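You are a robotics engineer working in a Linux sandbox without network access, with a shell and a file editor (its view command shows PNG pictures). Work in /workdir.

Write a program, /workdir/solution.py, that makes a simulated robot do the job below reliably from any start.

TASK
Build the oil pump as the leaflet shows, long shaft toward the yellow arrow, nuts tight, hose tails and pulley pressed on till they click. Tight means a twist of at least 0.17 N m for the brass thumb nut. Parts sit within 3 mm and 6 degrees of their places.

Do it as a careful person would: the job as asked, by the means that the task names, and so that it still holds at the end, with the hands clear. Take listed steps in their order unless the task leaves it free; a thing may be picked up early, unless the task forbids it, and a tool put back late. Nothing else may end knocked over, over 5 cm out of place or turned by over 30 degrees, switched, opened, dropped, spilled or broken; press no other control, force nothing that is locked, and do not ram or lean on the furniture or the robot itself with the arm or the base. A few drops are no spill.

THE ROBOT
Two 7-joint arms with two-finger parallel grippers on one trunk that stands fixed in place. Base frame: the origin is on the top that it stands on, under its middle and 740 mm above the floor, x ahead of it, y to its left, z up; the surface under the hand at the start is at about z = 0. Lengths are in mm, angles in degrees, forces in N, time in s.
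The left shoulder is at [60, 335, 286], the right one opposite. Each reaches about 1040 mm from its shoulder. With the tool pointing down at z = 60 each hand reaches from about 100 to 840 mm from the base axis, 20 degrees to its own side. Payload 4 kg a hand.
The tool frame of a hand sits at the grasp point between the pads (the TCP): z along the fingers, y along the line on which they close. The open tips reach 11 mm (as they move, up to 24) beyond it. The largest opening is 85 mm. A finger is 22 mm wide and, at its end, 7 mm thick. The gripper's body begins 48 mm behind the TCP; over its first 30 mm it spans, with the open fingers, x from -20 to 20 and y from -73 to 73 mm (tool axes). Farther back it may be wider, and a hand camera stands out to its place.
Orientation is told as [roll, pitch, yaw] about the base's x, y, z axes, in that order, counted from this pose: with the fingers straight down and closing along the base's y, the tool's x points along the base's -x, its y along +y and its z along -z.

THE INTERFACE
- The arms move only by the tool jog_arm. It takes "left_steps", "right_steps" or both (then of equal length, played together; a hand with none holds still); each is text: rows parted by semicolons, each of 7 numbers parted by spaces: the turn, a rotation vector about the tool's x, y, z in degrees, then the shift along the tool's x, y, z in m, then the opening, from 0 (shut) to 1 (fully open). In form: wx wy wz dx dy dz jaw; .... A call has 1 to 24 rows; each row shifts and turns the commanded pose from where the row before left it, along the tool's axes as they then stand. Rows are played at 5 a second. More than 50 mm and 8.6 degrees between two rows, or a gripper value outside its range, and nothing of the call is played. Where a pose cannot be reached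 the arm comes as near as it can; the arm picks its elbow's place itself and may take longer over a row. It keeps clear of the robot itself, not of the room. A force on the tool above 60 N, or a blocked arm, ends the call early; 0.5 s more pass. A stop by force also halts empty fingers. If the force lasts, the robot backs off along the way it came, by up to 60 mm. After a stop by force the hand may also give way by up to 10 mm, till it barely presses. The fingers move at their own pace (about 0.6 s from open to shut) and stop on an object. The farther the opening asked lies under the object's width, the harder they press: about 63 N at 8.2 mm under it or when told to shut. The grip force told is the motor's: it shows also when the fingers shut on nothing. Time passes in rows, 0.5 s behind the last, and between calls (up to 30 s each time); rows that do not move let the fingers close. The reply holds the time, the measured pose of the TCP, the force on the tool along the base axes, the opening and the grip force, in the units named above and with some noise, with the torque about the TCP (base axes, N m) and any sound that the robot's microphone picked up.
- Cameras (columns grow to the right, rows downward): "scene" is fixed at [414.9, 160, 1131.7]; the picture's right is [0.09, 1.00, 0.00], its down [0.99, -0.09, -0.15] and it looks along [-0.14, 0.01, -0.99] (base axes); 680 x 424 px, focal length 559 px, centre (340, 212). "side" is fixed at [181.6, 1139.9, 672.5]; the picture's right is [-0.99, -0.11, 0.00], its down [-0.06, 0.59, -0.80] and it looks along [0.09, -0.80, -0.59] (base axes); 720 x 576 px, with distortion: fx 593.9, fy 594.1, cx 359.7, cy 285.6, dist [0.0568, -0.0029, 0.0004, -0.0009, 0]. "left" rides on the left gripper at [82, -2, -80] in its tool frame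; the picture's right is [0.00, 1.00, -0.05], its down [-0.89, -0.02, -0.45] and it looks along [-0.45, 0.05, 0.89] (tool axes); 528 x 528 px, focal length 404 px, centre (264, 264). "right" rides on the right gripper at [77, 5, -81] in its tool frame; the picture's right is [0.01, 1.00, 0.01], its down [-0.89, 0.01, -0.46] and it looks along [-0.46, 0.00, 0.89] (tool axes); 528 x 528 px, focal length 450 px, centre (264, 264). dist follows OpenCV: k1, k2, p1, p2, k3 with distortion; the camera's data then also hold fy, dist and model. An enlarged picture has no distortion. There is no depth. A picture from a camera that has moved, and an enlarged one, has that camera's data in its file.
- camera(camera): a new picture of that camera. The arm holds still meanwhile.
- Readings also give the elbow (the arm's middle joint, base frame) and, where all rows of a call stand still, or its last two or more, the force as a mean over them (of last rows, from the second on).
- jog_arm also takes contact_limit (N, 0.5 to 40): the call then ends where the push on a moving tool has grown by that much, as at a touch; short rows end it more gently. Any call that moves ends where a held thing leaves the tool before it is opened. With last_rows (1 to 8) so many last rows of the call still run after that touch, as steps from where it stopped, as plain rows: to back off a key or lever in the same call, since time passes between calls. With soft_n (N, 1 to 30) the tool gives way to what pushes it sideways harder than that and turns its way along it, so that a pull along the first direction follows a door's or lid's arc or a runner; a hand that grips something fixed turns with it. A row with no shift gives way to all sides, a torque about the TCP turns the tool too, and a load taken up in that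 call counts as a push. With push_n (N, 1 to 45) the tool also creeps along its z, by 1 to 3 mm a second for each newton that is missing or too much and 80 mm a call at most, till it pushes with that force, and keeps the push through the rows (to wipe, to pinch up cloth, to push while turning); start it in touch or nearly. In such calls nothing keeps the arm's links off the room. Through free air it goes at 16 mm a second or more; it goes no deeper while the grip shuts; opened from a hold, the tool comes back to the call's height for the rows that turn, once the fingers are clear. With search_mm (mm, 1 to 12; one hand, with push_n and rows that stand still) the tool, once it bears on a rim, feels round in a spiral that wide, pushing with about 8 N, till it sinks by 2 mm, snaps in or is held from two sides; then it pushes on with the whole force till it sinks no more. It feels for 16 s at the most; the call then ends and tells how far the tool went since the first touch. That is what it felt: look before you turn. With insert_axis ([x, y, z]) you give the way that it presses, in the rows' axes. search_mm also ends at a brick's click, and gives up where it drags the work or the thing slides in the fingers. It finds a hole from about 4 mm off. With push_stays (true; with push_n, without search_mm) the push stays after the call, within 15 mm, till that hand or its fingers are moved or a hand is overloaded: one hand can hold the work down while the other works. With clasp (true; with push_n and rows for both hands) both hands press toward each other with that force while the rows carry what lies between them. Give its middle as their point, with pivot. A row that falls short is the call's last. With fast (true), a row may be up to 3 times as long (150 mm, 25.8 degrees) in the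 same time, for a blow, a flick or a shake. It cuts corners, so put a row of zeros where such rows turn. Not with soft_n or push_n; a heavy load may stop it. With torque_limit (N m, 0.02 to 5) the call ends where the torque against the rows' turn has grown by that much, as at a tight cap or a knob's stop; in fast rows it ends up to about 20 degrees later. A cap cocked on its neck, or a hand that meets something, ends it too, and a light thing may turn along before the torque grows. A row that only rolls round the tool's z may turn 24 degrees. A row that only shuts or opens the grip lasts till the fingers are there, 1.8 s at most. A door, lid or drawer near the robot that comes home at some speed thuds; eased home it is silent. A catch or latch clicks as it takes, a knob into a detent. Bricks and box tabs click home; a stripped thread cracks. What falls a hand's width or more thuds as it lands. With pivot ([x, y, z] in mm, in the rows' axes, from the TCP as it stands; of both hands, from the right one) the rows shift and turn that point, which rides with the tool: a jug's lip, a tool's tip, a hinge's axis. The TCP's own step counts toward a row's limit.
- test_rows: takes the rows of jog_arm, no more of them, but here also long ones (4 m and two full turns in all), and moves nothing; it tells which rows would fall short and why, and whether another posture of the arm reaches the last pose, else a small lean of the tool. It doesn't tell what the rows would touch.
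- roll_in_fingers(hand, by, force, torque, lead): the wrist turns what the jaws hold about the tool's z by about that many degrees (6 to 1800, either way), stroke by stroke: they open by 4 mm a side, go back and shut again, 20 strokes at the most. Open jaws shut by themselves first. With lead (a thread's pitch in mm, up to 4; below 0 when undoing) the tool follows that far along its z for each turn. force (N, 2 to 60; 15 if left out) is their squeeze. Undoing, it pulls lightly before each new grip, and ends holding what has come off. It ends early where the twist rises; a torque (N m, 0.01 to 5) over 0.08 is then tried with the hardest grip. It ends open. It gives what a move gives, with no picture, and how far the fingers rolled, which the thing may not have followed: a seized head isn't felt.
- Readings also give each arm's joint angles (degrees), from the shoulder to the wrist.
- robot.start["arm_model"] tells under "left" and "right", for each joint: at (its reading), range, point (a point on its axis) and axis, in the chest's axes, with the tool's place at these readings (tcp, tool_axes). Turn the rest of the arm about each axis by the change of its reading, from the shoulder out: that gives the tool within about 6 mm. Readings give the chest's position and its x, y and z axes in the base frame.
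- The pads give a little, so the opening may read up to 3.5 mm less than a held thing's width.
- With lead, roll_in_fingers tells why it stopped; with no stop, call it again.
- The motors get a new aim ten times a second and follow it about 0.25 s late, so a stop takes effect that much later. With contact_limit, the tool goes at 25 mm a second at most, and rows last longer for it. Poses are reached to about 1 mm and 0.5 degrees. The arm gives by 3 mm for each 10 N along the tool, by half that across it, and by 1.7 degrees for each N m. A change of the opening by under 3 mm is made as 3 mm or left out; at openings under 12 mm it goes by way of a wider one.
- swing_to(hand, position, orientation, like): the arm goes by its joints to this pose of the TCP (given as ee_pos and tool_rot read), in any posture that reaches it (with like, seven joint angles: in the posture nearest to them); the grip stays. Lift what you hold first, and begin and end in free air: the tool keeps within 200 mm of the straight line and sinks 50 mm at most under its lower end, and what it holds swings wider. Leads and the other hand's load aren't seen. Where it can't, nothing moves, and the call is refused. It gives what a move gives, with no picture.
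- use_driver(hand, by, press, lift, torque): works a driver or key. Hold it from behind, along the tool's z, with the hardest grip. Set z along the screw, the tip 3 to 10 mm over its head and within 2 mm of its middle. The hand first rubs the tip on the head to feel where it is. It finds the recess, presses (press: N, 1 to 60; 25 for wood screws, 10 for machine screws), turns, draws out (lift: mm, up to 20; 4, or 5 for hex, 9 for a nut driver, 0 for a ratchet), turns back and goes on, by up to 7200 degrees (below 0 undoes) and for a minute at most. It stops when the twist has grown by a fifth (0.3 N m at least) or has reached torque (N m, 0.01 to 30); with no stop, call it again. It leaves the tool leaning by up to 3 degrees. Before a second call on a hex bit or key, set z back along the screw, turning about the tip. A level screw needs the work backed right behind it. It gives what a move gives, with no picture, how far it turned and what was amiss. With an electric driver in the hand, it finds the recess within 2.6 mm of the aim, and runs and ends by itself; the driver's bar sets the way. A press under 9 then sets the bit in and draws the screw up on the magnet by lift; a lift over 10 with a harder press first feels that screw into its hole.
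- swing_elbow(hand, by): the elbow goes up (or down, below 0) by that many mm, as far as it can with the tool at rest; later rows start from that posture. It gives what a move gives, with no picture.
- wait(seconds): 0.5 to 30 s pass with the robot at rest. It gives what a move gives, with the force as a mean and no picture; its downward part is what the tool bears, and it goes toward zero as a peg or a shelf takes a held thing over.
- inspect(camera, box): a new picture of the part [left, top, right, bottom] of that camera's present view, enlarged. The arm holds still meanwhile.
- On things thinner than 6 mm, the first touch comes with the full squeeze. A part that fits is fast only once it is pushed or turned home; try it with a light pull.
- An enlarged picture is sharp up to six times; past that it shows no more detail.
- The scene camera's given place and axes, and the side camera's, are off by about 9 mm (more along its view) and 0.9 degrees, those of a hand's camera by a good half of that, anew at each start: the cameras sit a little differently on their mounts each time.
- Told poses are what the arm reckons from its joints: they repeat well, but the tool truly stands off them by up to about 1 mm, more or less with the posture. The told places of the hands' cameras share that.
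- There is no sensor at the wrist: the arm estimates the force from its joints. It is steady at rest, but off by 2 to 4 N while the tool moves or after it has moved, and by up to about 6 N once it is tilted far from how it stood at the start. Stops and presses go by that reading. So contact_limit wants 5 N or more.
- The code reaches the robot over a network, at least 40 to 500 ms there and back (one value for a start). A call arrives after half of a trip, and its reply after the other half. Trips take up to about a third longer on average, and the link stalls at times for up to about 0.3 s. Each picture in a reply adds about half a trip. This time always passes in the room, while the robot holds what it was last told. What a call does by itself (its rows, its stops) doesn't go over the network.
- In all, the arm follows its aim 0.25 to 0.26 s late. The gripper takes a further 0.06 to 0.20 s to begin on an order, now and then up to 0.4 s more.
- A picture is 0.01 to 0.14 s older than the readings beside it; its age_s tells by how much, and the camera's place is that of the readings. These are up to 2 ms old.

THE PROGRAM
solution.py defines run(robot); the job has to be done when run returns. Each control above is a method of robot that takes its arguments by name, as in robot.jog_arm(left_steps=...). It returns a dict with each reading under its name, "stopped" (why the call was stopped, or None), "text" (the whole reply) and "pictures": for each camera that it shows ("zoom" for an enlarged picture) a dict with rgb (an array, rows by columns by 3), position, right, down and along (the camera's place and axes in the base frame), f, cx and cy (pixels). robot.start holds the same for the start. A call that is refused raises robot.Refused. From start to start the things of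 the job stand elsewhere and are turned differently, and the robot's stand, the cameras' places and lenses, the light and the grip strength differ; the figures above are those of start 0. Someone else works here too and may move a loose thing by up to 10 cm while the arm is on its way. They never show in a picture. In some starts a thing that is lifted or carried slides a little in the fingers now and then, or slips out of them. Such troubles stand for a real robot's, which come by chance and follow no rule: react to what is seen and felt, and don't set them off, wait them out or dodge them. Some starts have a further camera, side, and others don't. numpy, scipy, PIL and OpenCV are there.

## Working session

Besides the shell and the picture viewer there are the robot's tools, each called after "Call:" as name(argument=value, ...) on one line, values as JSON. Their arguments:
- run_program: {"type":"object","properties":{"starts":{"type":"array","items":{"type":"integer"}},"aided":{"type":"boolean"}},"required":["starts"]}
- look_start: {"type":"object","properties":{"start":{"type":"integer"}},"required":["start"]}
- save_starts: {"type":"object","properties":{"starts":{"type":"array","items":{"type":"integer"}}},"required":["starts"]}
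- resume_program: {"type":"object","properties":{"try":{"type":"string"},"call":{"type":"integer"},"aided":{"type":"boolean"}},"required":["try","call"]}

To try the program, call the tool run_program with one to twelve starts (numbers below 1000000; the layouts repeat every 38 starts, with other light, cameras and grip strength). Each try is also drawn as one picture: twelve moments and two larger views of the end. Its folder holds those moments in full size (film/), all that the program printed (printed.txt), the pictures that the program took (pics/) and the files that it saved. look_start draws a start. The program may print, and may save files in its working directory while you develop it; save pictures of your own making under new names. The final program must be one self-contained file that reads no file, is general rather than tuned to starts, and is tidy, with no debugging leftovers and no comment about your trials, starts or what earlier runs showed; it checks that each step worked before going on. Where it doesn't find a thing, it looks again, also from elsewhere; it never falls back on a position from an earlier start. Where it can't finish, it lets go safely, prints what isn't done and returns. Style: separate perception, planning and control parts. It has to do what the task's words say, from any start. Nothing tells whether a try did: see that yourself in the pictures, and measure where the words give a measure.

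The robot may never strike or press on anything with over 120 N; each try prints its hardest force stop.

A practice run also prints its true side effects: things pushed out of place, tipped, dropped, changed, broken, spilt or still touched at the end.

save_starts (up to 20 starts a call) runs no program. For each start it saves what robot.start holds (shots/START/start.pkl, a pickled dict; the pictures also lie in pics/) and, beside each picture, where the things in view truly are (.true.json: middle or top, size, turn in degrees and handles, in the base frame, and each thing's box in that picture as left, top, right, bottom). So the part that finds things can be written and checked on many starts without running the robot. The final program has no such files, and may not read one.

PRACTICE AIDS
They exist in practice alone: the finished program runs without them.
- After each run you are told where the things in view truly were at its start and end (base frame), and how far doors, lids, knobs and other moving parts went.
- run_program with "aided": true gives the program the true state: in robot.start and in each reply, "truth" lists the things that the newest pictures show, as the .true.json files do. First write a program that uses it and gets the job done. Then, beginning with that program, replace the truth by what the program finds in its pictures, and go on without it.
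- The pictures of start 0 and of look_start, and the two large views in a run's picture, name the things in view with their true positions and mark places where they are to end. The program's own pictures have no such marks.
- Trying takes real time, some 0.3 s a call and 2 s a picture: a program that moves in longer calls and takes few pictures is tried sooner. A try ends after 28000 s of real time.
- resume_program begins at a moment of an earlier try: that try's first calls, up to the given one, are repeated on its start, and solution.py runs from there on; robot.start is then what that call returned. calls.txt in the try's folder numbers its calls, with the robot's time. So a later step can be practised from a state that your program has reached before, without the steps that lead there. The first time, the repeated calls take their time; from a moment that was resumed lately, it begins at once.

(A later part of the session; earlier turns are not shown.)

View /workdir/v/a.png

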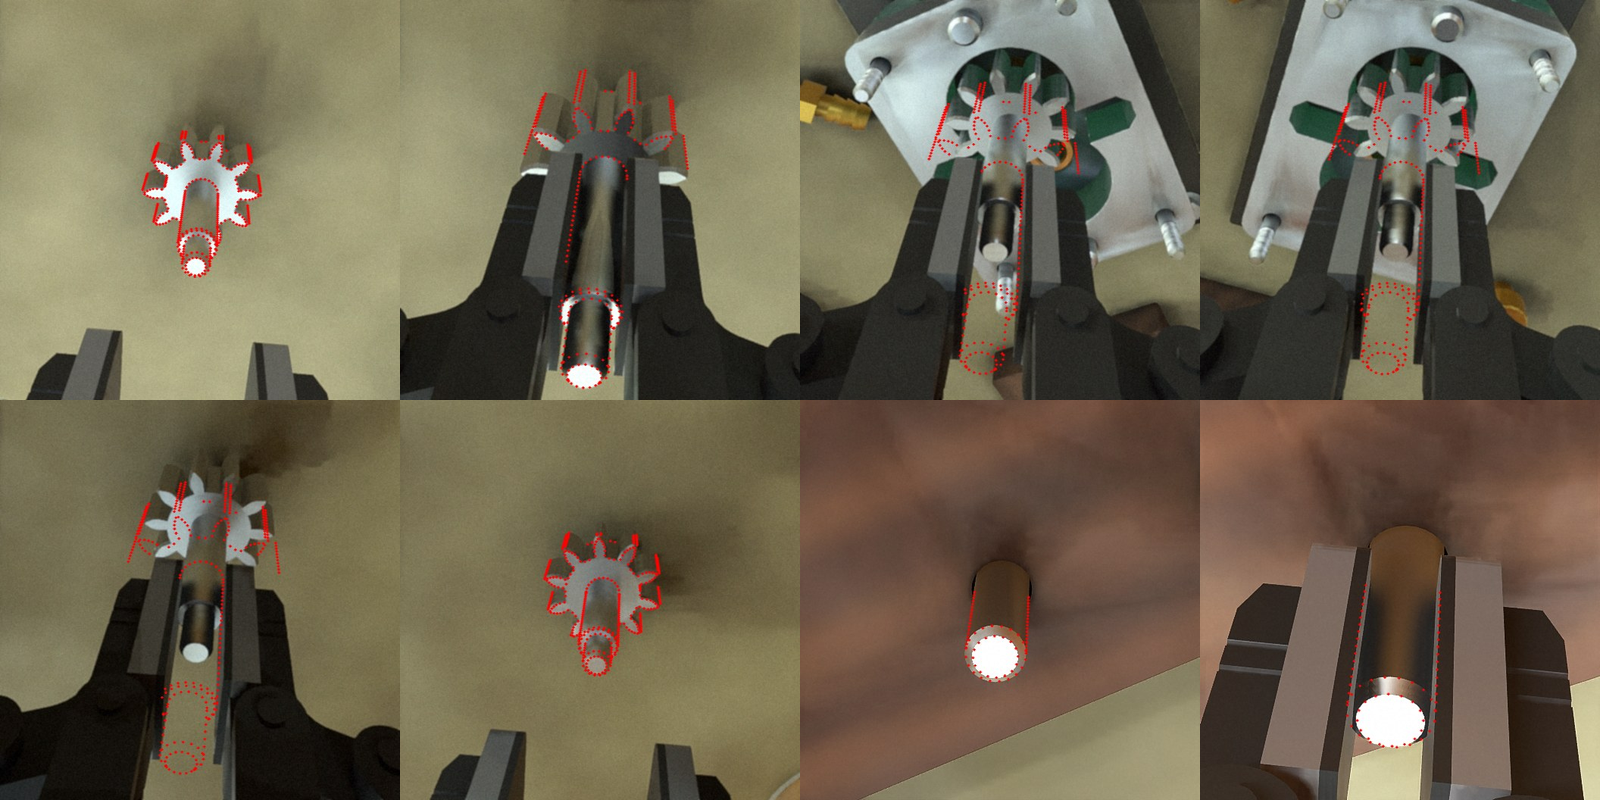

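```bash
cd /workdir && ls && wc -l src/*.py && cat build.py
```

```text
L.sh
build.py
calls.pkl
core.py
dev
ed.py
final_a.py
hl.sh
lg.sh
log.txt
m.py
mont.py
pics
runs
shots
solution.py
src
src_025_026
src_029
src_031
src_032
src_036
start0
truthlib.py
v
   119 src/00_head.py
   170 src/10_shape.py
   295 src/15_parts.py
   175 src/20_view.py
   121 src/22_bench.py
   143 src/25_fit.py
   217 src/28_measure.py
   195 src/30_detect.py
   114 src/40_kin.py
    88 src/45_path.py
   496 src/50_plan.py
   223 src/60_arm.py
   155 src/70_cell.py
   416 src/80_job.py
  2927 total
import glob,sys
src=''.join(open(f).read() for f in sorted(glob.glob('/workdir/src/*.py')))
src=src.rstrip()+'\n'
open('/workdir/core.py','w').write(src)
if len(sys.argv)>1:
    extra=''.join('\n\n'+open(f).read() for f in sys.argv[1:] if f!='final')
    open('/workdir/solution.py','w').write(src+extra)
```

```bash
cd /workdir && cat src/28_measure.py
```

```text
PADS = pose(17 * Z)           # their middle, in the tool's frame
HELD_REACHES = (2.5, 1.5, 0.8, 0.4, 0.25)


def refit(body, views, spread, reaches, others=(), about=None):
    """The body at the pose that suits the views; `spread` is its freedom in the frame `about`."""
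    about = pose(body.middle) if about is None else about
    relative = inverse(about) @ body.pose

    def arrange(change):
        moved = body.at(about @ nudge(change) @ relative)
        return [(moved, view) for view in views]

    found = arrange(fit_edges(arrange, spread, reaches, others))[0][0]
    shares, counts = np.array([edge_support(found, view, others) for view in views]).T
    found.score = float(shares @ counts / max(counts.sum(), 12))
    return found


def best(bodies):
    return max(bodies, key=lambda body: body.score)


def locate_base(view, rough, scales):
    """The pump's base in one view, from a pose that may be off by 30 mm and 12 degrees."""
    edges = EdgeField(view, rough.middle, 170, 0.6)
    guess = best(edges.slide(Body("base", rough.pose @ pose(rotation=turn(Z * yaw)), scale, shape=rough.shape), 30)
                 for yaw in range(-12, 13, 2) for scale in scales)
    return refit(guess, [view], (3, 3, 10, 1, 1, 2), (3, 2, 1.2, 0.8))


def locate_pads(view, pads):
    """The pads where they seem to be if the camera sat as told."""
    edges = EdgeField(view, pads.middle, 50, 2.5)
    sight = unit(pads.middle - view.eye)
    guesses = [edges.slide(pads.at(shifted(pads.pose, sight * depth)), 14) for depth in range(-20, 21, 4)]
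    return refit(best(guesses), [view], (4, 4, 4, 0.5, 0.5, 0.5), (1.5, 1, 0.6, 0.3))


def calibrate(views, rough, pads_view, pads, height_doubt):
    """The base, and how the hand's camera really sits, from views round the base and one of the pads."""
    sightings = [locate_base(view, rough, (0.9, 0.925, 0.95, 0.975, 1.0, 1.03)) for view in views]
    sightings.append(locate_pads(pads_view, pads))
    spread = np.r_[30, 30, height_doubt, 10, 0.04, 5, 5, 5, 0.5, 0.5, 0.5, np.full(3 * len(views), 0.15)]

    def arrange(values):
        base = Body("base", rough.pose @ pose(values[:3], turn(Z * values[3])), rough.scale + values[4])
        correction = nudge(values[5:11])
        pairs = [(base, view.seen_from(shifted(view.told @ correction, wobble)))
                 for view, wobble in zip(views, values[11:].reshape(-1, 3))]
        return pairs + [(pads, pads_view.seen_from(pads_view.told @ correction))]

    def misses(values):
        pixels = [view.project(body.world(seen.shape.edges[::20, :3]))
                  - raw.project(seen.world(seen.shape.edges[::20, :3]))
                  for (body, view), raw, seen in zip(arrange(values), views + [pads_view], sightings)
                  if seen.score > 0.4]
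        return np.concatenate([miss.ravel() for miss in pixels] + [values / spread])

    begin = least_squares(misses, 0 * spread, x_scale=spread, loss="soft_l1", max_nfev=60).x
    values = fit_edges(arrange, spread, (1, 0.7, 0.4, 0.3), begin=begin)
    base = arrange(values)[0][0]
    base.score = min(edge_support(*pair)[0] for pair in arrange(values))
    return base, nudge(values[5:11])


def resting(body, height):
    """The body raised or lowered until it touches a level support."""
    return body.at(shifted(body.pose, Z * (height - body.skin[:, 2].min())))


def overturned(body, axis):
    """The body turned by half a turn about one of its own axes, through its middle."""
    middle = pose(body.shape.middle * body.scale)
    return body.at(body.pose @ middle @ pose(rotation=turn(axis * 180)) @ inverse(middle))


def is_upright(body):
    return abs(body.axis[2]) > 0.999


def measure_loose(body, views, others, doubt=0.0):
    """A resting thing measured anew; it may be `doubt` mm from where it was thought to be."""
    if doubt:
        edges = EdgeField(views[-1], body.middle, body.reach + doubt + 4, 60 / (body.reach + 15))
        body = edges.slide(body, doubt, others)
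    if body.kind == "block":
        body = refit(body, views, (6, 6, 0.1, 0.02, 0.02, 4), (12, 8, 6), others)
    reaches = (4, 2.5, 1.5, 0.8, 0.4) if body.reach > 60 else (2, 1.2, 0.7, 0.4)
    if is_upright(body):
        return refit(body, views, (2, 2, 0.1, 0.02, 0.02, 4), reaches, others)
    about = pose(body.middle, turn_onto(Z, body.axis) @ turn(Z * heading(body.axis)))
    found = refit(body, views, (0.3, 2, 2, 4, 1, 5), reaches, others, about)
    slip = views[-1].at_height(views[-1].project(found.middle), body.middle[2]) - found.middle
    return found.at(shifted(found.pose, slip))


def measure_propped(flange, view):
    """A flange that has fallen onto something, from the place on the bench where it seems to lie."""
    edges, guesses = EdgeField(view, flange.middle, flange.reach + 55, 0.55), []
    for rise, lean, yaw in itertools.product((10, 35, 60), leans(12, 26), range(0, 180, 6)):
        middle = view.at_height(view.project(flange.middle), flange.middle[2] + rise)
        guess = flange.at(pose(middle, lean @ turn(Z * yaw)) @ shifted(flange.pose, -flange.middle))
        guesses.append(edges.slide(guess, 30))
    found = best(refit(guess, [view], (4, 4, 12, 6, 6, 4), (5, 3, 2, 1.2, 0.7))
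                 for guess in sorted(guesses, key=lambda guess: -guess.score)[:20])
    return best(refit(guess, [view], (2, 2, 4, 2, 2, 2), (1.2, 0.7)) for guess in (found, overturned(found, Z)))


def oriented(pulley, view):
    """The pulley the way round that the view shows: its bore has a chamfer on the underside alone."""
    sight = view.eye - pulley.middle
    facing = pulley if pulley.axis @ sight > 0 else overturned(pulley, X)
    if angle_between(facing.axis, sight) > 72:
        return pulley
    rings = facing.world([circle(radius, 16, count=36) for radius in (4.65, 5.7)])
    chamfer, face = sample(view.smooth(1.0), view.project(rings)).sum(-1)
    return overturned(facing, X) if np.median(abs(chamfer / face - 1)) > 0.1 else facing


def recognise(body, view, others):
    """What a close view shows in the place of a body seen from afar: that, or what is easily taken for it."""
    floor = body.skin[:, 2].min()
    guesses = [body]
    if body.kind in GEARS and is_upright(body):
        guesses = [resting(Body(kind, body.pose, body.scale), floor) for kind in GEARS]
    elif body.kind == "cover":
        guesses.append(overturned(body, Z))
    elif body.kind in ("nut", "hose tail") and is_upright(body):
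        guesses.append(overturned(body, X))
    if body.kind == "hose tail":
        guesses += [resting(guess.at(guess.pose @ pose(rotation=turn(Z * 30))), floor) for guess in guesses]
    found = max((measure_loose(guess, [view], others, doubt) for guess in guesses for doubt in (0, 9)),
                key=lambda seen: seen.score + 0.04 * (seen.kind == body.kind))
    if found.score < 0.6 and (not is_upright(body) or PARTS[body.kind].period >= 180):
        found = best([found] + [measure_loose(body.at(spun(body.pose, body.middle, angle)), [view], others, 14)
                                for angle in range(-20, 21, 4)])
    if body.kind == "dowel" and is_upright(body):
        top = found.middle + Z * (found.middle[2] - floor)
        unsunk = view.at_height(view.project(top), top[2] + BLOCK_SOCKET * body.scale) - top
        found = best([found, measure_loose(found.at(shifted(found.pose, unsunk)), [view], others)])
    propped = refit(found, [view], (3, 3, 3, 6, 6, 6), (2, 1.5, 1, 0.7, 0.4), others)
    distance, angle = np.linalg.norm(propped.middle - found.middle), angle_between(propped.axis, found.axis)
    if propped.score > found.score + 0.08 and (distance > 3 or angle > 4):
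        found = propped
    found.score = max(found.score, propped.score)
    return oriented(found, view) if found.kind == "pulley" else found


def measure_held(body, view, others, tool):
    """A part that has just been gripped measured anew: it can shift and turn between the pads."""
    return refit(body, [view], (2, 1, 2, 0.5, 3, 3), HELD_REACHES, others, tool @ PADS)


def measure_carried(body, view, others, tool):
    """A part in the fingers measured anew.  A slide is believed the less, the longer it is and the less downward."""
    pads = tool @ PADS

    def merit(guess):
        shift = guess.middle - body.middle
        return (guess.score - 0.05 - 0.012 * (np.linalg.norm(shift) + np.linalg.norm(shift[:2]))
                - min(0.3, 0.012 * angle_between(guess.axis, body.axis)))

    sight = pose(body.middle, turn_onto(tool[:3, 2], body.middle - view.eye) @ tool[:3, :3])
    plumb = pose(pads[:3, 3], turn_onto(tool[:3, 2], -Z) @ tool[:3, :3])
    kept = refit(body, [view], (1, 1, 0.03, 0.5, 0.1, 0.5), (1.2, 0.7, 0.4, 0.25), others, sight)
    sunk = refit(body, [view], (0.03, 1, 2, 1, 3, 3), HELD_REACHES, others, plumb)
    slid = max(sunk, measure_held(body, view, others, tool), key=merit)
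    for enough, axis, steps in ((0.75, Y, 1), (0.4, Z, 7), (0.5, Y, 12)):
        if max(kept.score, slid.score - 0.05) < enough:
            angles = np.arange(-steps, steps + 1) * 240 / (body.reach + 10)
            moved = [body.at(pads @ pose((x, 0, z), turn(axis * angle)) @ inverse(pads) @ body.pose)
                     for x, z, angle in itertools.product(range(-9, 10, 3), range(-12, 13, 2), angles)]
            for guess in moved:
                guess.score = 2 * edge_support(guess, view, others, 1.0)[0]
            likeliest = sorted(moved, key=merit)[-7 - steps:]
            slid = max([slid] + [measure_held(guess, view, others, tool) for guess in likeliest], key=merit)
    strayed = np.linalg.norm((kept.middle - body.middle) @ tool[:3, ::2]) > 1
    return slid if strayed or merit(slid) > kept.score else kept


def measure_askew(seat, view, others):
    """The part as it is seen if it has stuck, leaning, at the mouth of its seat."""
    part = PARTS[seat.kind]
    guesses = [seat.at(seat.pose @ pose((part.mouth - part.home - 4) * Z, lean)) for lean in leans(8, 16, 25, 35)]
    return best(refit(guess, [view], (1, 1, 2, 8, 8, 4), (5, 3, 2, 1.2, 0.7, 0.4), others, guess.pose)
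                for guess in guesses)


def measure_seated(seat, view, others):
    """The part that is seen on its seat or on its way into it."""
    part = PARTS[seat.kind]
    spins = (0, 20, 40) if seat.kind == "hose tail" else (0,)
    options = []
    for rise, spin in itertools.product(np.arange(0, min(part.mouth - part.home, 25), 3.0), spins):
        guess = seat.at(seat.pose @ pose(rise * Z, turn(Z * spin)))
        found = refit(guess, [view], (0.15, 0.15, 2, 0.5, 0.5, 4), (2, 1.2, 0.7, 0.4), others, guess.pose)
        options.append((found.score - 0.05 * (rise > 0), found))
    if max(map(rating, options)) < 0.55:
        askew = measure_askew(seat, view, others)
        options.append((askew.score - 0.15 if askew.score > 0.55 else -1.0, askew))
    return max(options, key=rating)[1]


def is_bronze(view, points):
    """Whether the view shows metal rather than green paint at most of these points."""
    red, green, _ = sample(view.rgb, view.project(points)[None])[0].astype(float).T
    return np.mean(red > green) > 0.6


def measure_pump(pump, view, others):
    """The pump measured anew: at its known height from above, at its known distance from the side."""
    sight = unit(pump.world((0, 0, COVER_TOP)) - view.eye)
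    about = pose(pump.pose[:3, 3], turn_onto(Z, Z if sight[2] < -0.6 else sight * (1, 1, 0)))
    return refit(pump, [view], (1, 1, 0.1, 0.01, 0.01, 0.03), (2, 1.5, 0.9, 0.5, 0.3), others, about)
```

```bash
cd /workdir && sed -n 1,420p src/80_job.py
```

```text
# ======================================================================================
# The job
# ======================================================================================

ATTEMPTS = 14             # for each part
PRESS_FORCE = 43.0
NUT_TORQUES = ((6, 9), (0.42, 0.2))       # turns, and the twist then asked: weak pads may slip before the higher one


class Handling(Workcell):
    """Taking loose parts, and putting them down."""

    def __init__(self, robot):
        super().__init__(robot)
        self.last_seen = {}   # kind: where one went missing

    def miss(self, body, fallen=False):
        """Notes that a part is no longer where it was."""
        self.scene.loose = [other for other in self.scene.loose if np.linalg.norm(other.middle - body.middle) > 6]
        self.last_seen[body.kind] = body.middle
        if fallen:
            self.scene.upset.add(body.kind)

    def choose(self, kind, place):
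        """(part, grasp) for the next part of a kind: straight to its place if that goes well, else to the bench."""
        scene = self.scene
        if kind in self.last_seen:
            self.search(self.last_seen.pop(kind), 90, [kind], 4)
        if not any(body.kind == kind and scene.doubted(body) < 2 for body in scene.loose):
            self.search(scene.pump.middle, 500, [kind], 12)
        planners = [GraspPlanner(scene, self.ready_arms, body, place) for body in scene.loose if body.kind == kind]
        options = []
        for direct, planner in itertools.product((True, False), planners):
            body = planner.moving
            in_the_way = body.skin[:, 2].min() > scene.pump.pose[2, 3] - 15
            extra = 70 * scene.doubted(body) - 200 * in_the_way + 70 * (not direct)
            if all(cost > extra + 50 * (not direct) for cost, _, _ in options):
                grasp = planner.grasp(body, planner.seat_goals if direct else planner.bench_goals)
                options.append((grasp.cost + extra, body, grasp))
        cost, body, grasp = min(options, key=rating, default=(np.inf, None, None))
        if np.isinf(cost):
            for planner in planners:
                self.miss(planner.moving)
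                self.drag_free(planner.moving)
            raise Setback(f"no {PARTS[kind].name} was {'within reach' if planners else 'found'}")
        return body, grasp

    def toucher(self, points, loose=None):
        """(tool pose, arm) for laying shut fingers on one of these points; the pose is None if no hand can."""
        options = [(*plan_touch(self.scene, arm, points, 0, loose), arm) for arm in self.ready_arms]
        return min(options, key=lambda option: option[0] - 12 * (option[2] is self.last_used))[1:]

    def drag_free(self, body):
        """Draws a part that the fingers cannot get round toward the open, under their tips."""
        tops, step = plan_drag(self.scene, body)
        tool, arm = self.toucher(tops, body)
        if tool is not None:
            arm.jaw = 0.0
            self.go(arm, shifted(tool, 40 * Z))
            arm.grip(0)
            arm.approach(shifted(tool, -2 * Z), 3, 6)
            arm.play([bearing_down(arm.kinematics, shifted(arm.pose, share * step), 2)
                      for share in np.linspace(0, 1, 10)], contact_limit=15)
            arm.rise(60)
            self.scene.upset.add(body.kind)

    def hover_over(self, body, grasp):
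        """Brings the hand to where it looks at a part before taking it.  Onto a doubtful one it feels its way down."""
        scene, arm, hover = self.scene, grasp.arm, hovering(grasp.tool)
        try:
            if not scene.doubted(body):
                return self.go(arm, hover)
            way_up = ascent(arm.kinematics, hover, scene.bench + LOOK_OUT)
            self.go(arm, way_up[-1])
            if not arm.play(way_up[::-1] + [hover] * 2, contact_limit=10):
                arm.rise(30)
                raise Setback(f"something stood in the way of the {arm.hand} hand")
        except Setback:
            scene.doubts.append(body.middle)
            arm.shunned += [grasp.tool] * 5
            raise

    def take(self, body, grasp):
        """Looks at a part from close by, grips it and lifts it."""
        scene, arm = self.scene, grasp.arm
        arm.jaw, bench = grasp.opening, scene.bench
        arm.shunned.append(grasp.tool)
        self.hover_over(body, grasp)
        expected = grasp.body.at(shifted(grasp.body.pose, (scene.bench - bench) * Z))
        others = scene.bodies(body)
        view = arm.close_up(expected.middle, expected.reach + (25 if body.kind in GEARS else 14))
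        seen = recognise(expected, view, others)
        if seen.score < (0.27 if scene.doubted(body) else 0.42):
            scene.doubts.append(body.middle)
            self.miss(body)
            raise Setback(f"the {PARTS[body.kind].name} was not where it had been")
        scene.loose[scene.loose.index(body)] = seen
        if seen.kind != body.kind or gap(seen.pose, expected.pose)[1] > 45:
            arm.shunned.pop()
            seen.lead = 0.3
            raise Setback(f"the {PARTS[body.kind].name} had been mistaken")
        tool = carried_over(grasp.tool, grasp.body, seen)
        arm.approach(tool @ pose(-55 * Z), 20, 12)
        arm.approach(tool, 5, 9)
        if gap(arm.pose, tool)[0] < 3:
            arm.grip(0)
        if not 0.52 * grasp.width < arm.opening < grasp.width + 3:
            arm.grip(grasp.opening)
            arm.move(hovering(tool), 20)
            scene.doubts.append(seen.middle)
            self.miss(seen, fallen=True)
            raise Setback(f"the {PARTS[body.kind].name} was not gripped")
        arm.shunned.pop()
        scene.loose.remove(seen)
        view, others = arm.look(seen.middle, seen.reach + 4), others + [arm.fingers()]
        held, bias = measure_held(seen, view, others, arm.pose), pose()
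        if is_upright(seen):
            standing = measure_loose(seen, [view], others)
            held = measure_held(standing, view, others, arm.pose)
            if max(gap(held.pose, standing.pose)) < 3:
                bias = inverse(held.pose) @ standing.pose
        arm.load = Load(held.at(inverse(arm.pose) @ held.pose), bias, arm.opening)
        arm.move(shifted(arm.pose, 25 * Z), 6)

    def check_load(self, arm):
        """Measures how the part now sits in the fingers.  Tells whether that could be seen."""
        body = arm.load.body.at(arm.pose @ arm.load.body.pose)
        view = arm.look(body.middle, body.reach + 8)
        seen = measure_carried(body, view, [self.scene.pump, arm.fingers()], arm.pose)
        if seen.score > 0.3:
            arm.load.body = seen.at(inverse(arm.pose) @ seen.pose)
        return seen.score > 0.3

    def destination(self, arm, place, on_bench=False):
        """Where the part in the hand is best put, on its seat or on the bench; None if it cannot be."""
        held = arm.held()
        planner = GraspPlanner(self.scene, self.ready_arms, held, place)
        goals = planner.bench_goals if on_bench else planner.seat_goals
        return planner.destination(arm, held, arm.pose, arm.opening, goals)[1]

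    def put_down(self, arm, place):
        """Sets the part on the bench where it can best be taken again."""
        goal = self.destination(arm, place, on_bench=True)
        if goal is None:
            raise Setback(f"there was no room to put the {PARTS[arm.load.body.kind].name} down")
        arm.shunned.append(goal.pose @ inverse(arm.load.pose))
        self.go(arm, shifted(goal.pose, 25 * Z) @ inverse(arm.load.pose))
        self.check_load(arm)
        tool = goal.pose @ inverse(arm.load.pose)
        arm.approach(shifted(tool, 12 * Z), 5, 9)
        arm.approach(shifted(tool, -2.5 * Z), 2, 6)
        self.scene.loose.append(goal)
        arm.let_go()

    def fetch(self, kind, place):
        """(arm, goal) once a part of this kind is in a hand in such a way that it can go to its place."""
        for _ in range(4):
            for arm in self.ready_arms:
                if arm.load:
                    self.put_down(arm, place)
            body, grasp = self.choose(kind, place)
            self.take(body, grasp)
            goal = self.destination(grasp.arm, place) if grasp.direct else None
            if goal:
                return grasp.arm, goal
        raise Setback(f"no hand could bring the {PARTS[kind].name} to its place")


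class Assembly(Handling):
    """Fitting the parts to the pump, one after the other."""

    def build(self):
        self.get_ready()
        self.search(self.scene.pump.middle, 500, list(PARTS), 9)
        for kind, part in PARTS.items():
            for place in part.places:
                self.fit(kind, place)

    def fit(self, kind, place):
        """Fetches a part and puts it in, as often as it takes."""
        scene, yaw, trouble = self.scene, None, None
        for _ in range(ATTEMPTS):
            try:
                felt_home = False
                if yaw is None:
                    arm, goal = self.fetch(kind, place)
                    yaw, felt_home = self.insert(arm, place, goal)
                if self.make_sure(arm, kind, place, yaw, felt_home):
                    return
                yaw = None
                raise Setback(f"the {PARTS[kind].name} did not go home")
            except (Setback, self.robot.Refused) as setback:
                trouble = setback
                print(f"Trying again: {setback}.")
                if isinstance(setback, Dropped):
                    self.miss(setback.body, fallen=True)
                    if np.linalg.norm(scene.pump.local(setback.body.pose[:3, 3])[:2] - place) < 8:
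                        arm, yaw = self.last_used, scene.yaw_of(setback.body)
        raise trouble

    def make_sure(self, arm, kind, place, yaw, felt_home):
        """Tells by sight, touch and sound whether the part is home, after driving it there if need be."""
        scene, home = self.scene, PARTS[kind].home
        seen = self.examine(arm, kind, place, yaw)
        if seen and angle_between(seen.axis, Z) > 7:
            scene.loose.append(seen)
            return False
        rise = np.inf if seen is None else scene.pump.local(seen.pose[:3, 3])[2] - home
        if not (felt_home and rise < 2):
            rise = self.drive_home(kind, place, yaw, seen, felt_home)
        clicked = PARTS[kind].fit != "snap" or any(each.clicked for each in self.arms.values())
        if abs(rise) < 2 and clicked:
            scene.build_in(kind, place, seen or scene.seat(kind, place, yaw=yaw))
        elif abs(rise) < 2 or rise > 0 and seen:
            scene.loose.append(scene.seat(kind, place, home + rise, yaw))
        else:
            self.miss(scene.seat(kind, place), fallen=True)
        return (kind, place) in scene.fitted

    def insert(self, arm, place, goal):
        """Puts the part in the hand into its place and lets go.  Gives its turn, and whether it was felt to go home."""
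        scene, kind, part = self.scene, goal.kind, PARTS[goal.kind]
        arm.clicked = self.other(arm).clicked = False
        for attempt in range(3):
            yaw = scene.yaw_of(goal)
            if kind == "short gear":
                driving = heading(scene.fitted["long gear", SHAFTS[0]][:, 0])
                yaw += wrap(TOOTH_PITCH / 2 - driving - yaw, TOOTH_PITCH)

            def tool_at(height):
                return scene.seat(kind, place, height, yaw).pose @ inverse(arm.load.pose)

            self.go(arm, tool_at(part.mouth + 22), 100)
            if not self.check_load(arm):
                arm.shunned.append(tool_at(part.release))
            elif max(gap(tool_at(part.mouth + 22), arm.pose)) < 4 or self.still_fits(arm, place, yaw):
                arm.move(tool_at(part.mouth + 8), 8)
                around = scene.pump.world((*place, min(part.mouth, COVER_TOP)))
                view = arm.close_up(around, 50 if goal.reach < 60 else 100)
                scene.anchor(measure_pump(scene.pump, view, [arm.held()]).pose)
                arm.approach(tool_at(part.mouth + 3), 5, 10)
                if self.lower_in(arm, part, tool_at, attempt):
                    if part.fit == "thread":
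                        return yaw, self.run_down(arm, place)
                    arm.let_go()
                    return yaw, part.fit == "loose" or part.fit == "snap" and arm.clicked
                arm.shunned.append(tool_at(part.release))
                arm.move(raised(arm.pose, tool_at(part.mouth + 22)[2, 3]), 8)
            goal = self.destination(arm, place)
            if goal is None:
                break
        raise Setback(f"the {part.name} did not go in")

    def still_fits(self, arm, place, yaw):
        """Whether a part that has slid in the fingers can still be seated with this turn."""
        held = arm.held()
        planner = GraspPlanner(self.scene, self.ready_arms, held, place)
        tool = self.scene.seat(held.kind, place, planner.part.release, yaw).pose @ inverse(arm.load.pose)
        return bool(planner.seat_goals(held, arm.pose)) and np.isfinite(planner.release_cost(arm, tool, arm.opening))

    def lower_in(self, arm, part, tool_at, attempt):
        """Lowers the part into what guides it, feeling for the way.  Tells whether it is in far enough to let go."""
        def height():
            return self.scene.pump.local(arm.held().pose[:3, 3])[2]

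        def pressed():
            return arm.clicked or height() < part.release + (0.3 if part.fit == "tight" else -3)

        low_enough = {"loose": part.home + 1.5, "thread": part.mouth - 2.5}.get(part.fit, part.mouth - 3)
        arm.approach(tool_at(part.release - 1.5), 3, 8)
        for radius in (2.5, 4, 5.5):
            if height() < low_enough or part.fit != "loose" and radius > 2.5 and height() < part.mouth - 0.7:
                break
            arm.wiggle(arm.held().middle, radius, {TOOTH_PITCH: 20, 180: 2, 360: 2}.get(part.period, 0))
            arm.approach(shifted(arm.pose, Z * (part.release - 1.5 - height())), 3, 8)
        if part.fit in ("tight", "snap"):
            arm.press(PRESS_FORCE if height() < part.mouth + 0.5 + attempt else 15, pressed)
        if part.fit == "tight":
            low_enough = (part.mouth + part.release) / 2
        return height() < low_enough + 0.5 + attempt

    def run_down(self, arm, place):
        """Starts the nut in the fingers on its stud, screws it down and leaves it.  Tells whether it came tight."""
        centre, start = arm.held().middle, arm.pose
        forward = plan_stroke(self.scene, arm, start)[1]
        arm.play([bearing_down(arm.kinematics, spun(start, centre, -angle), 2)
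                  for angle in np.arange(0, min(forward, 190) + 1, 8)])
        arm.relax()
        arm.load = None
        return self.tighten(arm, place)

    def tighten(self, arm, place):
        """Turns the nut between the fingers, stroke by stroke, until the twist rises three times running."""
        pump, width, tight = self.scene.pump, 25 * self.scene.pump.scale, False
        arm.grip(width + 8)
        arm.move(pose(pump.world((*place, COVER_TOP + 12)) + fingertip(width) * Z,
                      turn_onto(arm.aim[:3, 2], -Z) @ arm.aim[:3, :3]), 5)
        back, forward = plan_stroke(self.scene, arm, arm.aim)
        stroke = np.clip(forward - back - 20, 40, 200)
        arm.roll(max(back, (back + forward - stroke) / 2 - 10))
        for turns in np.arange(0, 11, stroke / 360):
            torque, begin = float(np.interp(turns, *NUT_TORQUES)), arm.aim
            arm.grip(0)
            if not arm.roll(stroke, torque_limit=torque):
                tight = not any(arm.roll(12, 2, torque_limit=min(torque, 0.28)) for _ in range(2))
            arm.grip(width + 8)
            if tight:
                break
            arm.roll(20 - (heading((inverse(begin) @ arm.aim)[:, 0]) + 20) % 360)
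            if max(gap(arm.aim, begin)) > 0.5:
                arm.move(begin)
        arm.rise(45)
        return tight

    def examine(self, arm, kind, place, yaw):
        """The part as it is seen at its place, or None.  A second look is taken from another side."""
        scene = self.scene
        for look in range(2):
            seat = scene.seat(kind, place, yaw=yaw)
            if look or arm is not self.last_used or gap(arm.pose, seat.pose)[0] > 200:
                arm.jaw = 40.0
                self.go(arm, max(calibration_poses(scene, arm.kinematics, 70), key=lambda tool: gap(tool, arm.pose)[1]))
            view = arm.close_up(seat.middle, max(seat.reach + 15, 50))
            scene.anchor(measure_pump(scene.pump, view, [seat]).pose)
            others = [scene.pump.at(shifted(scene.pump.pose, -Z))]
            seen = measure_seated(scene.seat(kind, place, yaw=yaw), view, others)
            if (seen.score > 0.33 and (look or len(visible_edges(seen, view, others)) > 55)
                    and (kind != "bush" or is_bronze(view, seen.world(circle(8.2, 13.9))))):
                return seen
        return None

    def drive_home(self, kind, place, yaw, seen, felt_home):
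        """Presses or screws a part home.  Gives how far above home it is then felt; below it if it is not there."""
        scene, part = self.scene, PARTS[kind]
        if kind == "bush" and seen is None:
            return -np.inf
        force = PRESS_FORCE if part.fit in ("tight", "snap") else 22
        rise = max(self.press_on(scene.seat(kind, place, yaw=yaw), crown, force) for crown in part.crowns)
        if part.fit == "thread" and rise > -2 and (rise > 2 or not felt_home):
            self.tighten_anew(scene.seat(kind, place, part.home + rise), place)
            rise = self.press_on(scene.seat(kind, place), part.crowns[0], force)
        return rise

    def press_on(self, seat, crown, force):
        """Presses on a point of a part's top with shut fingers.  Gives how far above home that point then is."""
        scene, part, pump = self.scene, PARTS[seat.kind], self.scene.pump
        tool, arm = self.toucher([seat.world(crown)])
        if tool is None:
            raise Setback(f"no hand could press on the {part.name}")
        arm.jaw = 0.0
        self.go(arm, shifted(tool, (part.mouth - part.home + 20) * Z), 100)
        tool = scene.pump.pose @ inverse(pump.pose) @ tool
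        arm.grip(0)

        def rise():
            return (arm.pose[2, 3] - tool[2, 3]) / pump.scale

        arm.approach(shifted(tool, -3 * Z), 3, 8)
        if rise() > -2.5:
            arm.press(force, lambda: arm.clicked or rise() < (-3 if part.fit == "snap" else 0.3))
        felt = rise()
        arm.rise(50)
        return felt

    def tighten_anew(self, nut, place):
        """Backs a nut off a little, so that its thread can catch, and screws it down again."""
        scene = self.scene
        planner = GraspPlanner(scene, self.ready_arms, nut, place)
        grasp, pump = planner.grasp(nut, planner.seat_goals), scene.pump
        if np.isinf(grasp.cost):
            raise Setback("no hand could reach the nut")
        arm = grasp.arm
        goal = planner.destination(arm, nut, grasp.tool, grasp.width, planner.seat_goals)[1]
        tool = pose(nut.pose[:3, 3], goal.pose[:3, :3]) @ inverse(nut.pose) @ grasp.tool
        arm.jaw = grasp.width + 8
        self.go(arm, shifted(tool, 50 * Z), 100)
        if not arm.approach(scene.pump.pose @ inverse(pump.pose) @ tool, 5, 9):
            arm.rise(50)
            raise Setback("the fingers did not get round the nut")
        back, forward = plan_stroke(scene, arm, arm.aim)
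        arm.roll(forward)
        arm.grip(0)
        arm.roll(back - forward)
        if not self.tighten(arm, place):
            raise Setback("the nut did not come tight")

    def unfinished(self):
        fitted = self.scene.fitted if self.scene else {}
        return [part.name for kind, part in PARTS.items() for place in part.places if (kind, place) not in fitted]

    def clear_hands(self):
        """Puts down what is still held, and takes the hands away from the work."""
        for arm in self.ready_arms:
            for _ in range(3):
                if arm.load:
                    with contextlib.suppress(Setback):
                        self.put_down(arm, PARTS[arm.load.body.kind].places[0])
            if arm.load:
                with contextlib.suppress(Setback):
                    arm.approach(resting(arm.held(), self.scene.bench).pose @ inverse(arm.load.pose), 5, 7)
                    arm.let_go()
        if self.last_used:
            idle = self.other(self.last_used)
            busy = swept_spheres(idle.kinematics, [idle.joints])
            self.last_used.travel(plan_parking(self.scene, self.last_used, busy))


def run(robot):
    job = Assembly(robot)
    try:
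        job.build()
        print("The oil pump is built.")
    except (Setback, robot.Refused) as trouble:
        print(f"Stopped: {trouble}. Not fitted: {', '.join(job.unfinished())}.")
    with contextlib.suppress(Setback, robot.Refused):
        job.clear_hands()
```

```bash
cd /workdir && diff -rq src src_036; python3 build.py final && cp solution.py final_b.py && wc -l solution.py && awk 'length>120' solution.py | wc -l && grep -nE "open\(|pickle|imwrite|np\.save|np\.load|truth|import " solution.py; python3 -m pyflakes solution.py 2>&1 | head; python3 -c "import ast;ast.parse(open('solution.py').read())"; sed -n 1,60p solution.py
```

```text
2927 solution.py
0
6:import contextlib
7:import copy
8:import functools
9:import itertools
10:from dataclasses import dataclass
12:import cv2
13:import numpy as np
14:from scipy import ndimage
15:from scipy.optimize import least_squares
16:from scipy.spatial.transform import Rotation
python3.13: No module named pyflakes
"""Builds the gear oil pump of the leaflet with two arms.

Units are millimetres, degrees and newtons.  A pose is a 4 x 4 matrix.
Layout of the file: geometry, part models, perception, planning, control, the job.
"""
import contextlib
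import copy
import functools
import itertools
from dataclasses import dataclass

import cv2
import numpy as np
from scipy import ndimage
from scipy.optimize import least_squares
from scipy.spatial.transform import Rotation

# ======================================================================================
# Geometry
# ======================================================================================

X, Y, Z = np.eye(3)
HANDS = ("left", "right")
TOOL_DOWN = np.diag([-1.0, 1.0, -1.0])


def rating(option):
    """The cost or merit at the head of a tuple."""
    return option[0]


def unit(v):
    v = np.asarray(v, float)
    return v / np.maximum(np.linalg.norm(v, axis=-1, keepdims=True), 1e-12)


def wrap(angle, period=360.0):
    return (angle + period / 2) % period - period / 2


def heading(v):
    return np.degrees(np.arctan2(v[1], v[0]))


def level(angle):
    """The level unit vector(s) with this heading."""
    a = np.radians(angle)
    return np.stack([np.cos(a), np.sin(a), np.zeros_like(a)], axis=-1)


def angle_between(a, b):
    return np.degrees(np.arccos(np.clip(unit(a) @ unit(b), -1, 1)))


def turn(axis, angle=None):
    """Rotation matrix about an axis, or of a rotation vector given in degrees."""
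    vector = np.asarray(axis, float) if angle is None else unit(axis) * angle
    return cv2.Rodrigues(np.radians(vector))[0]
```

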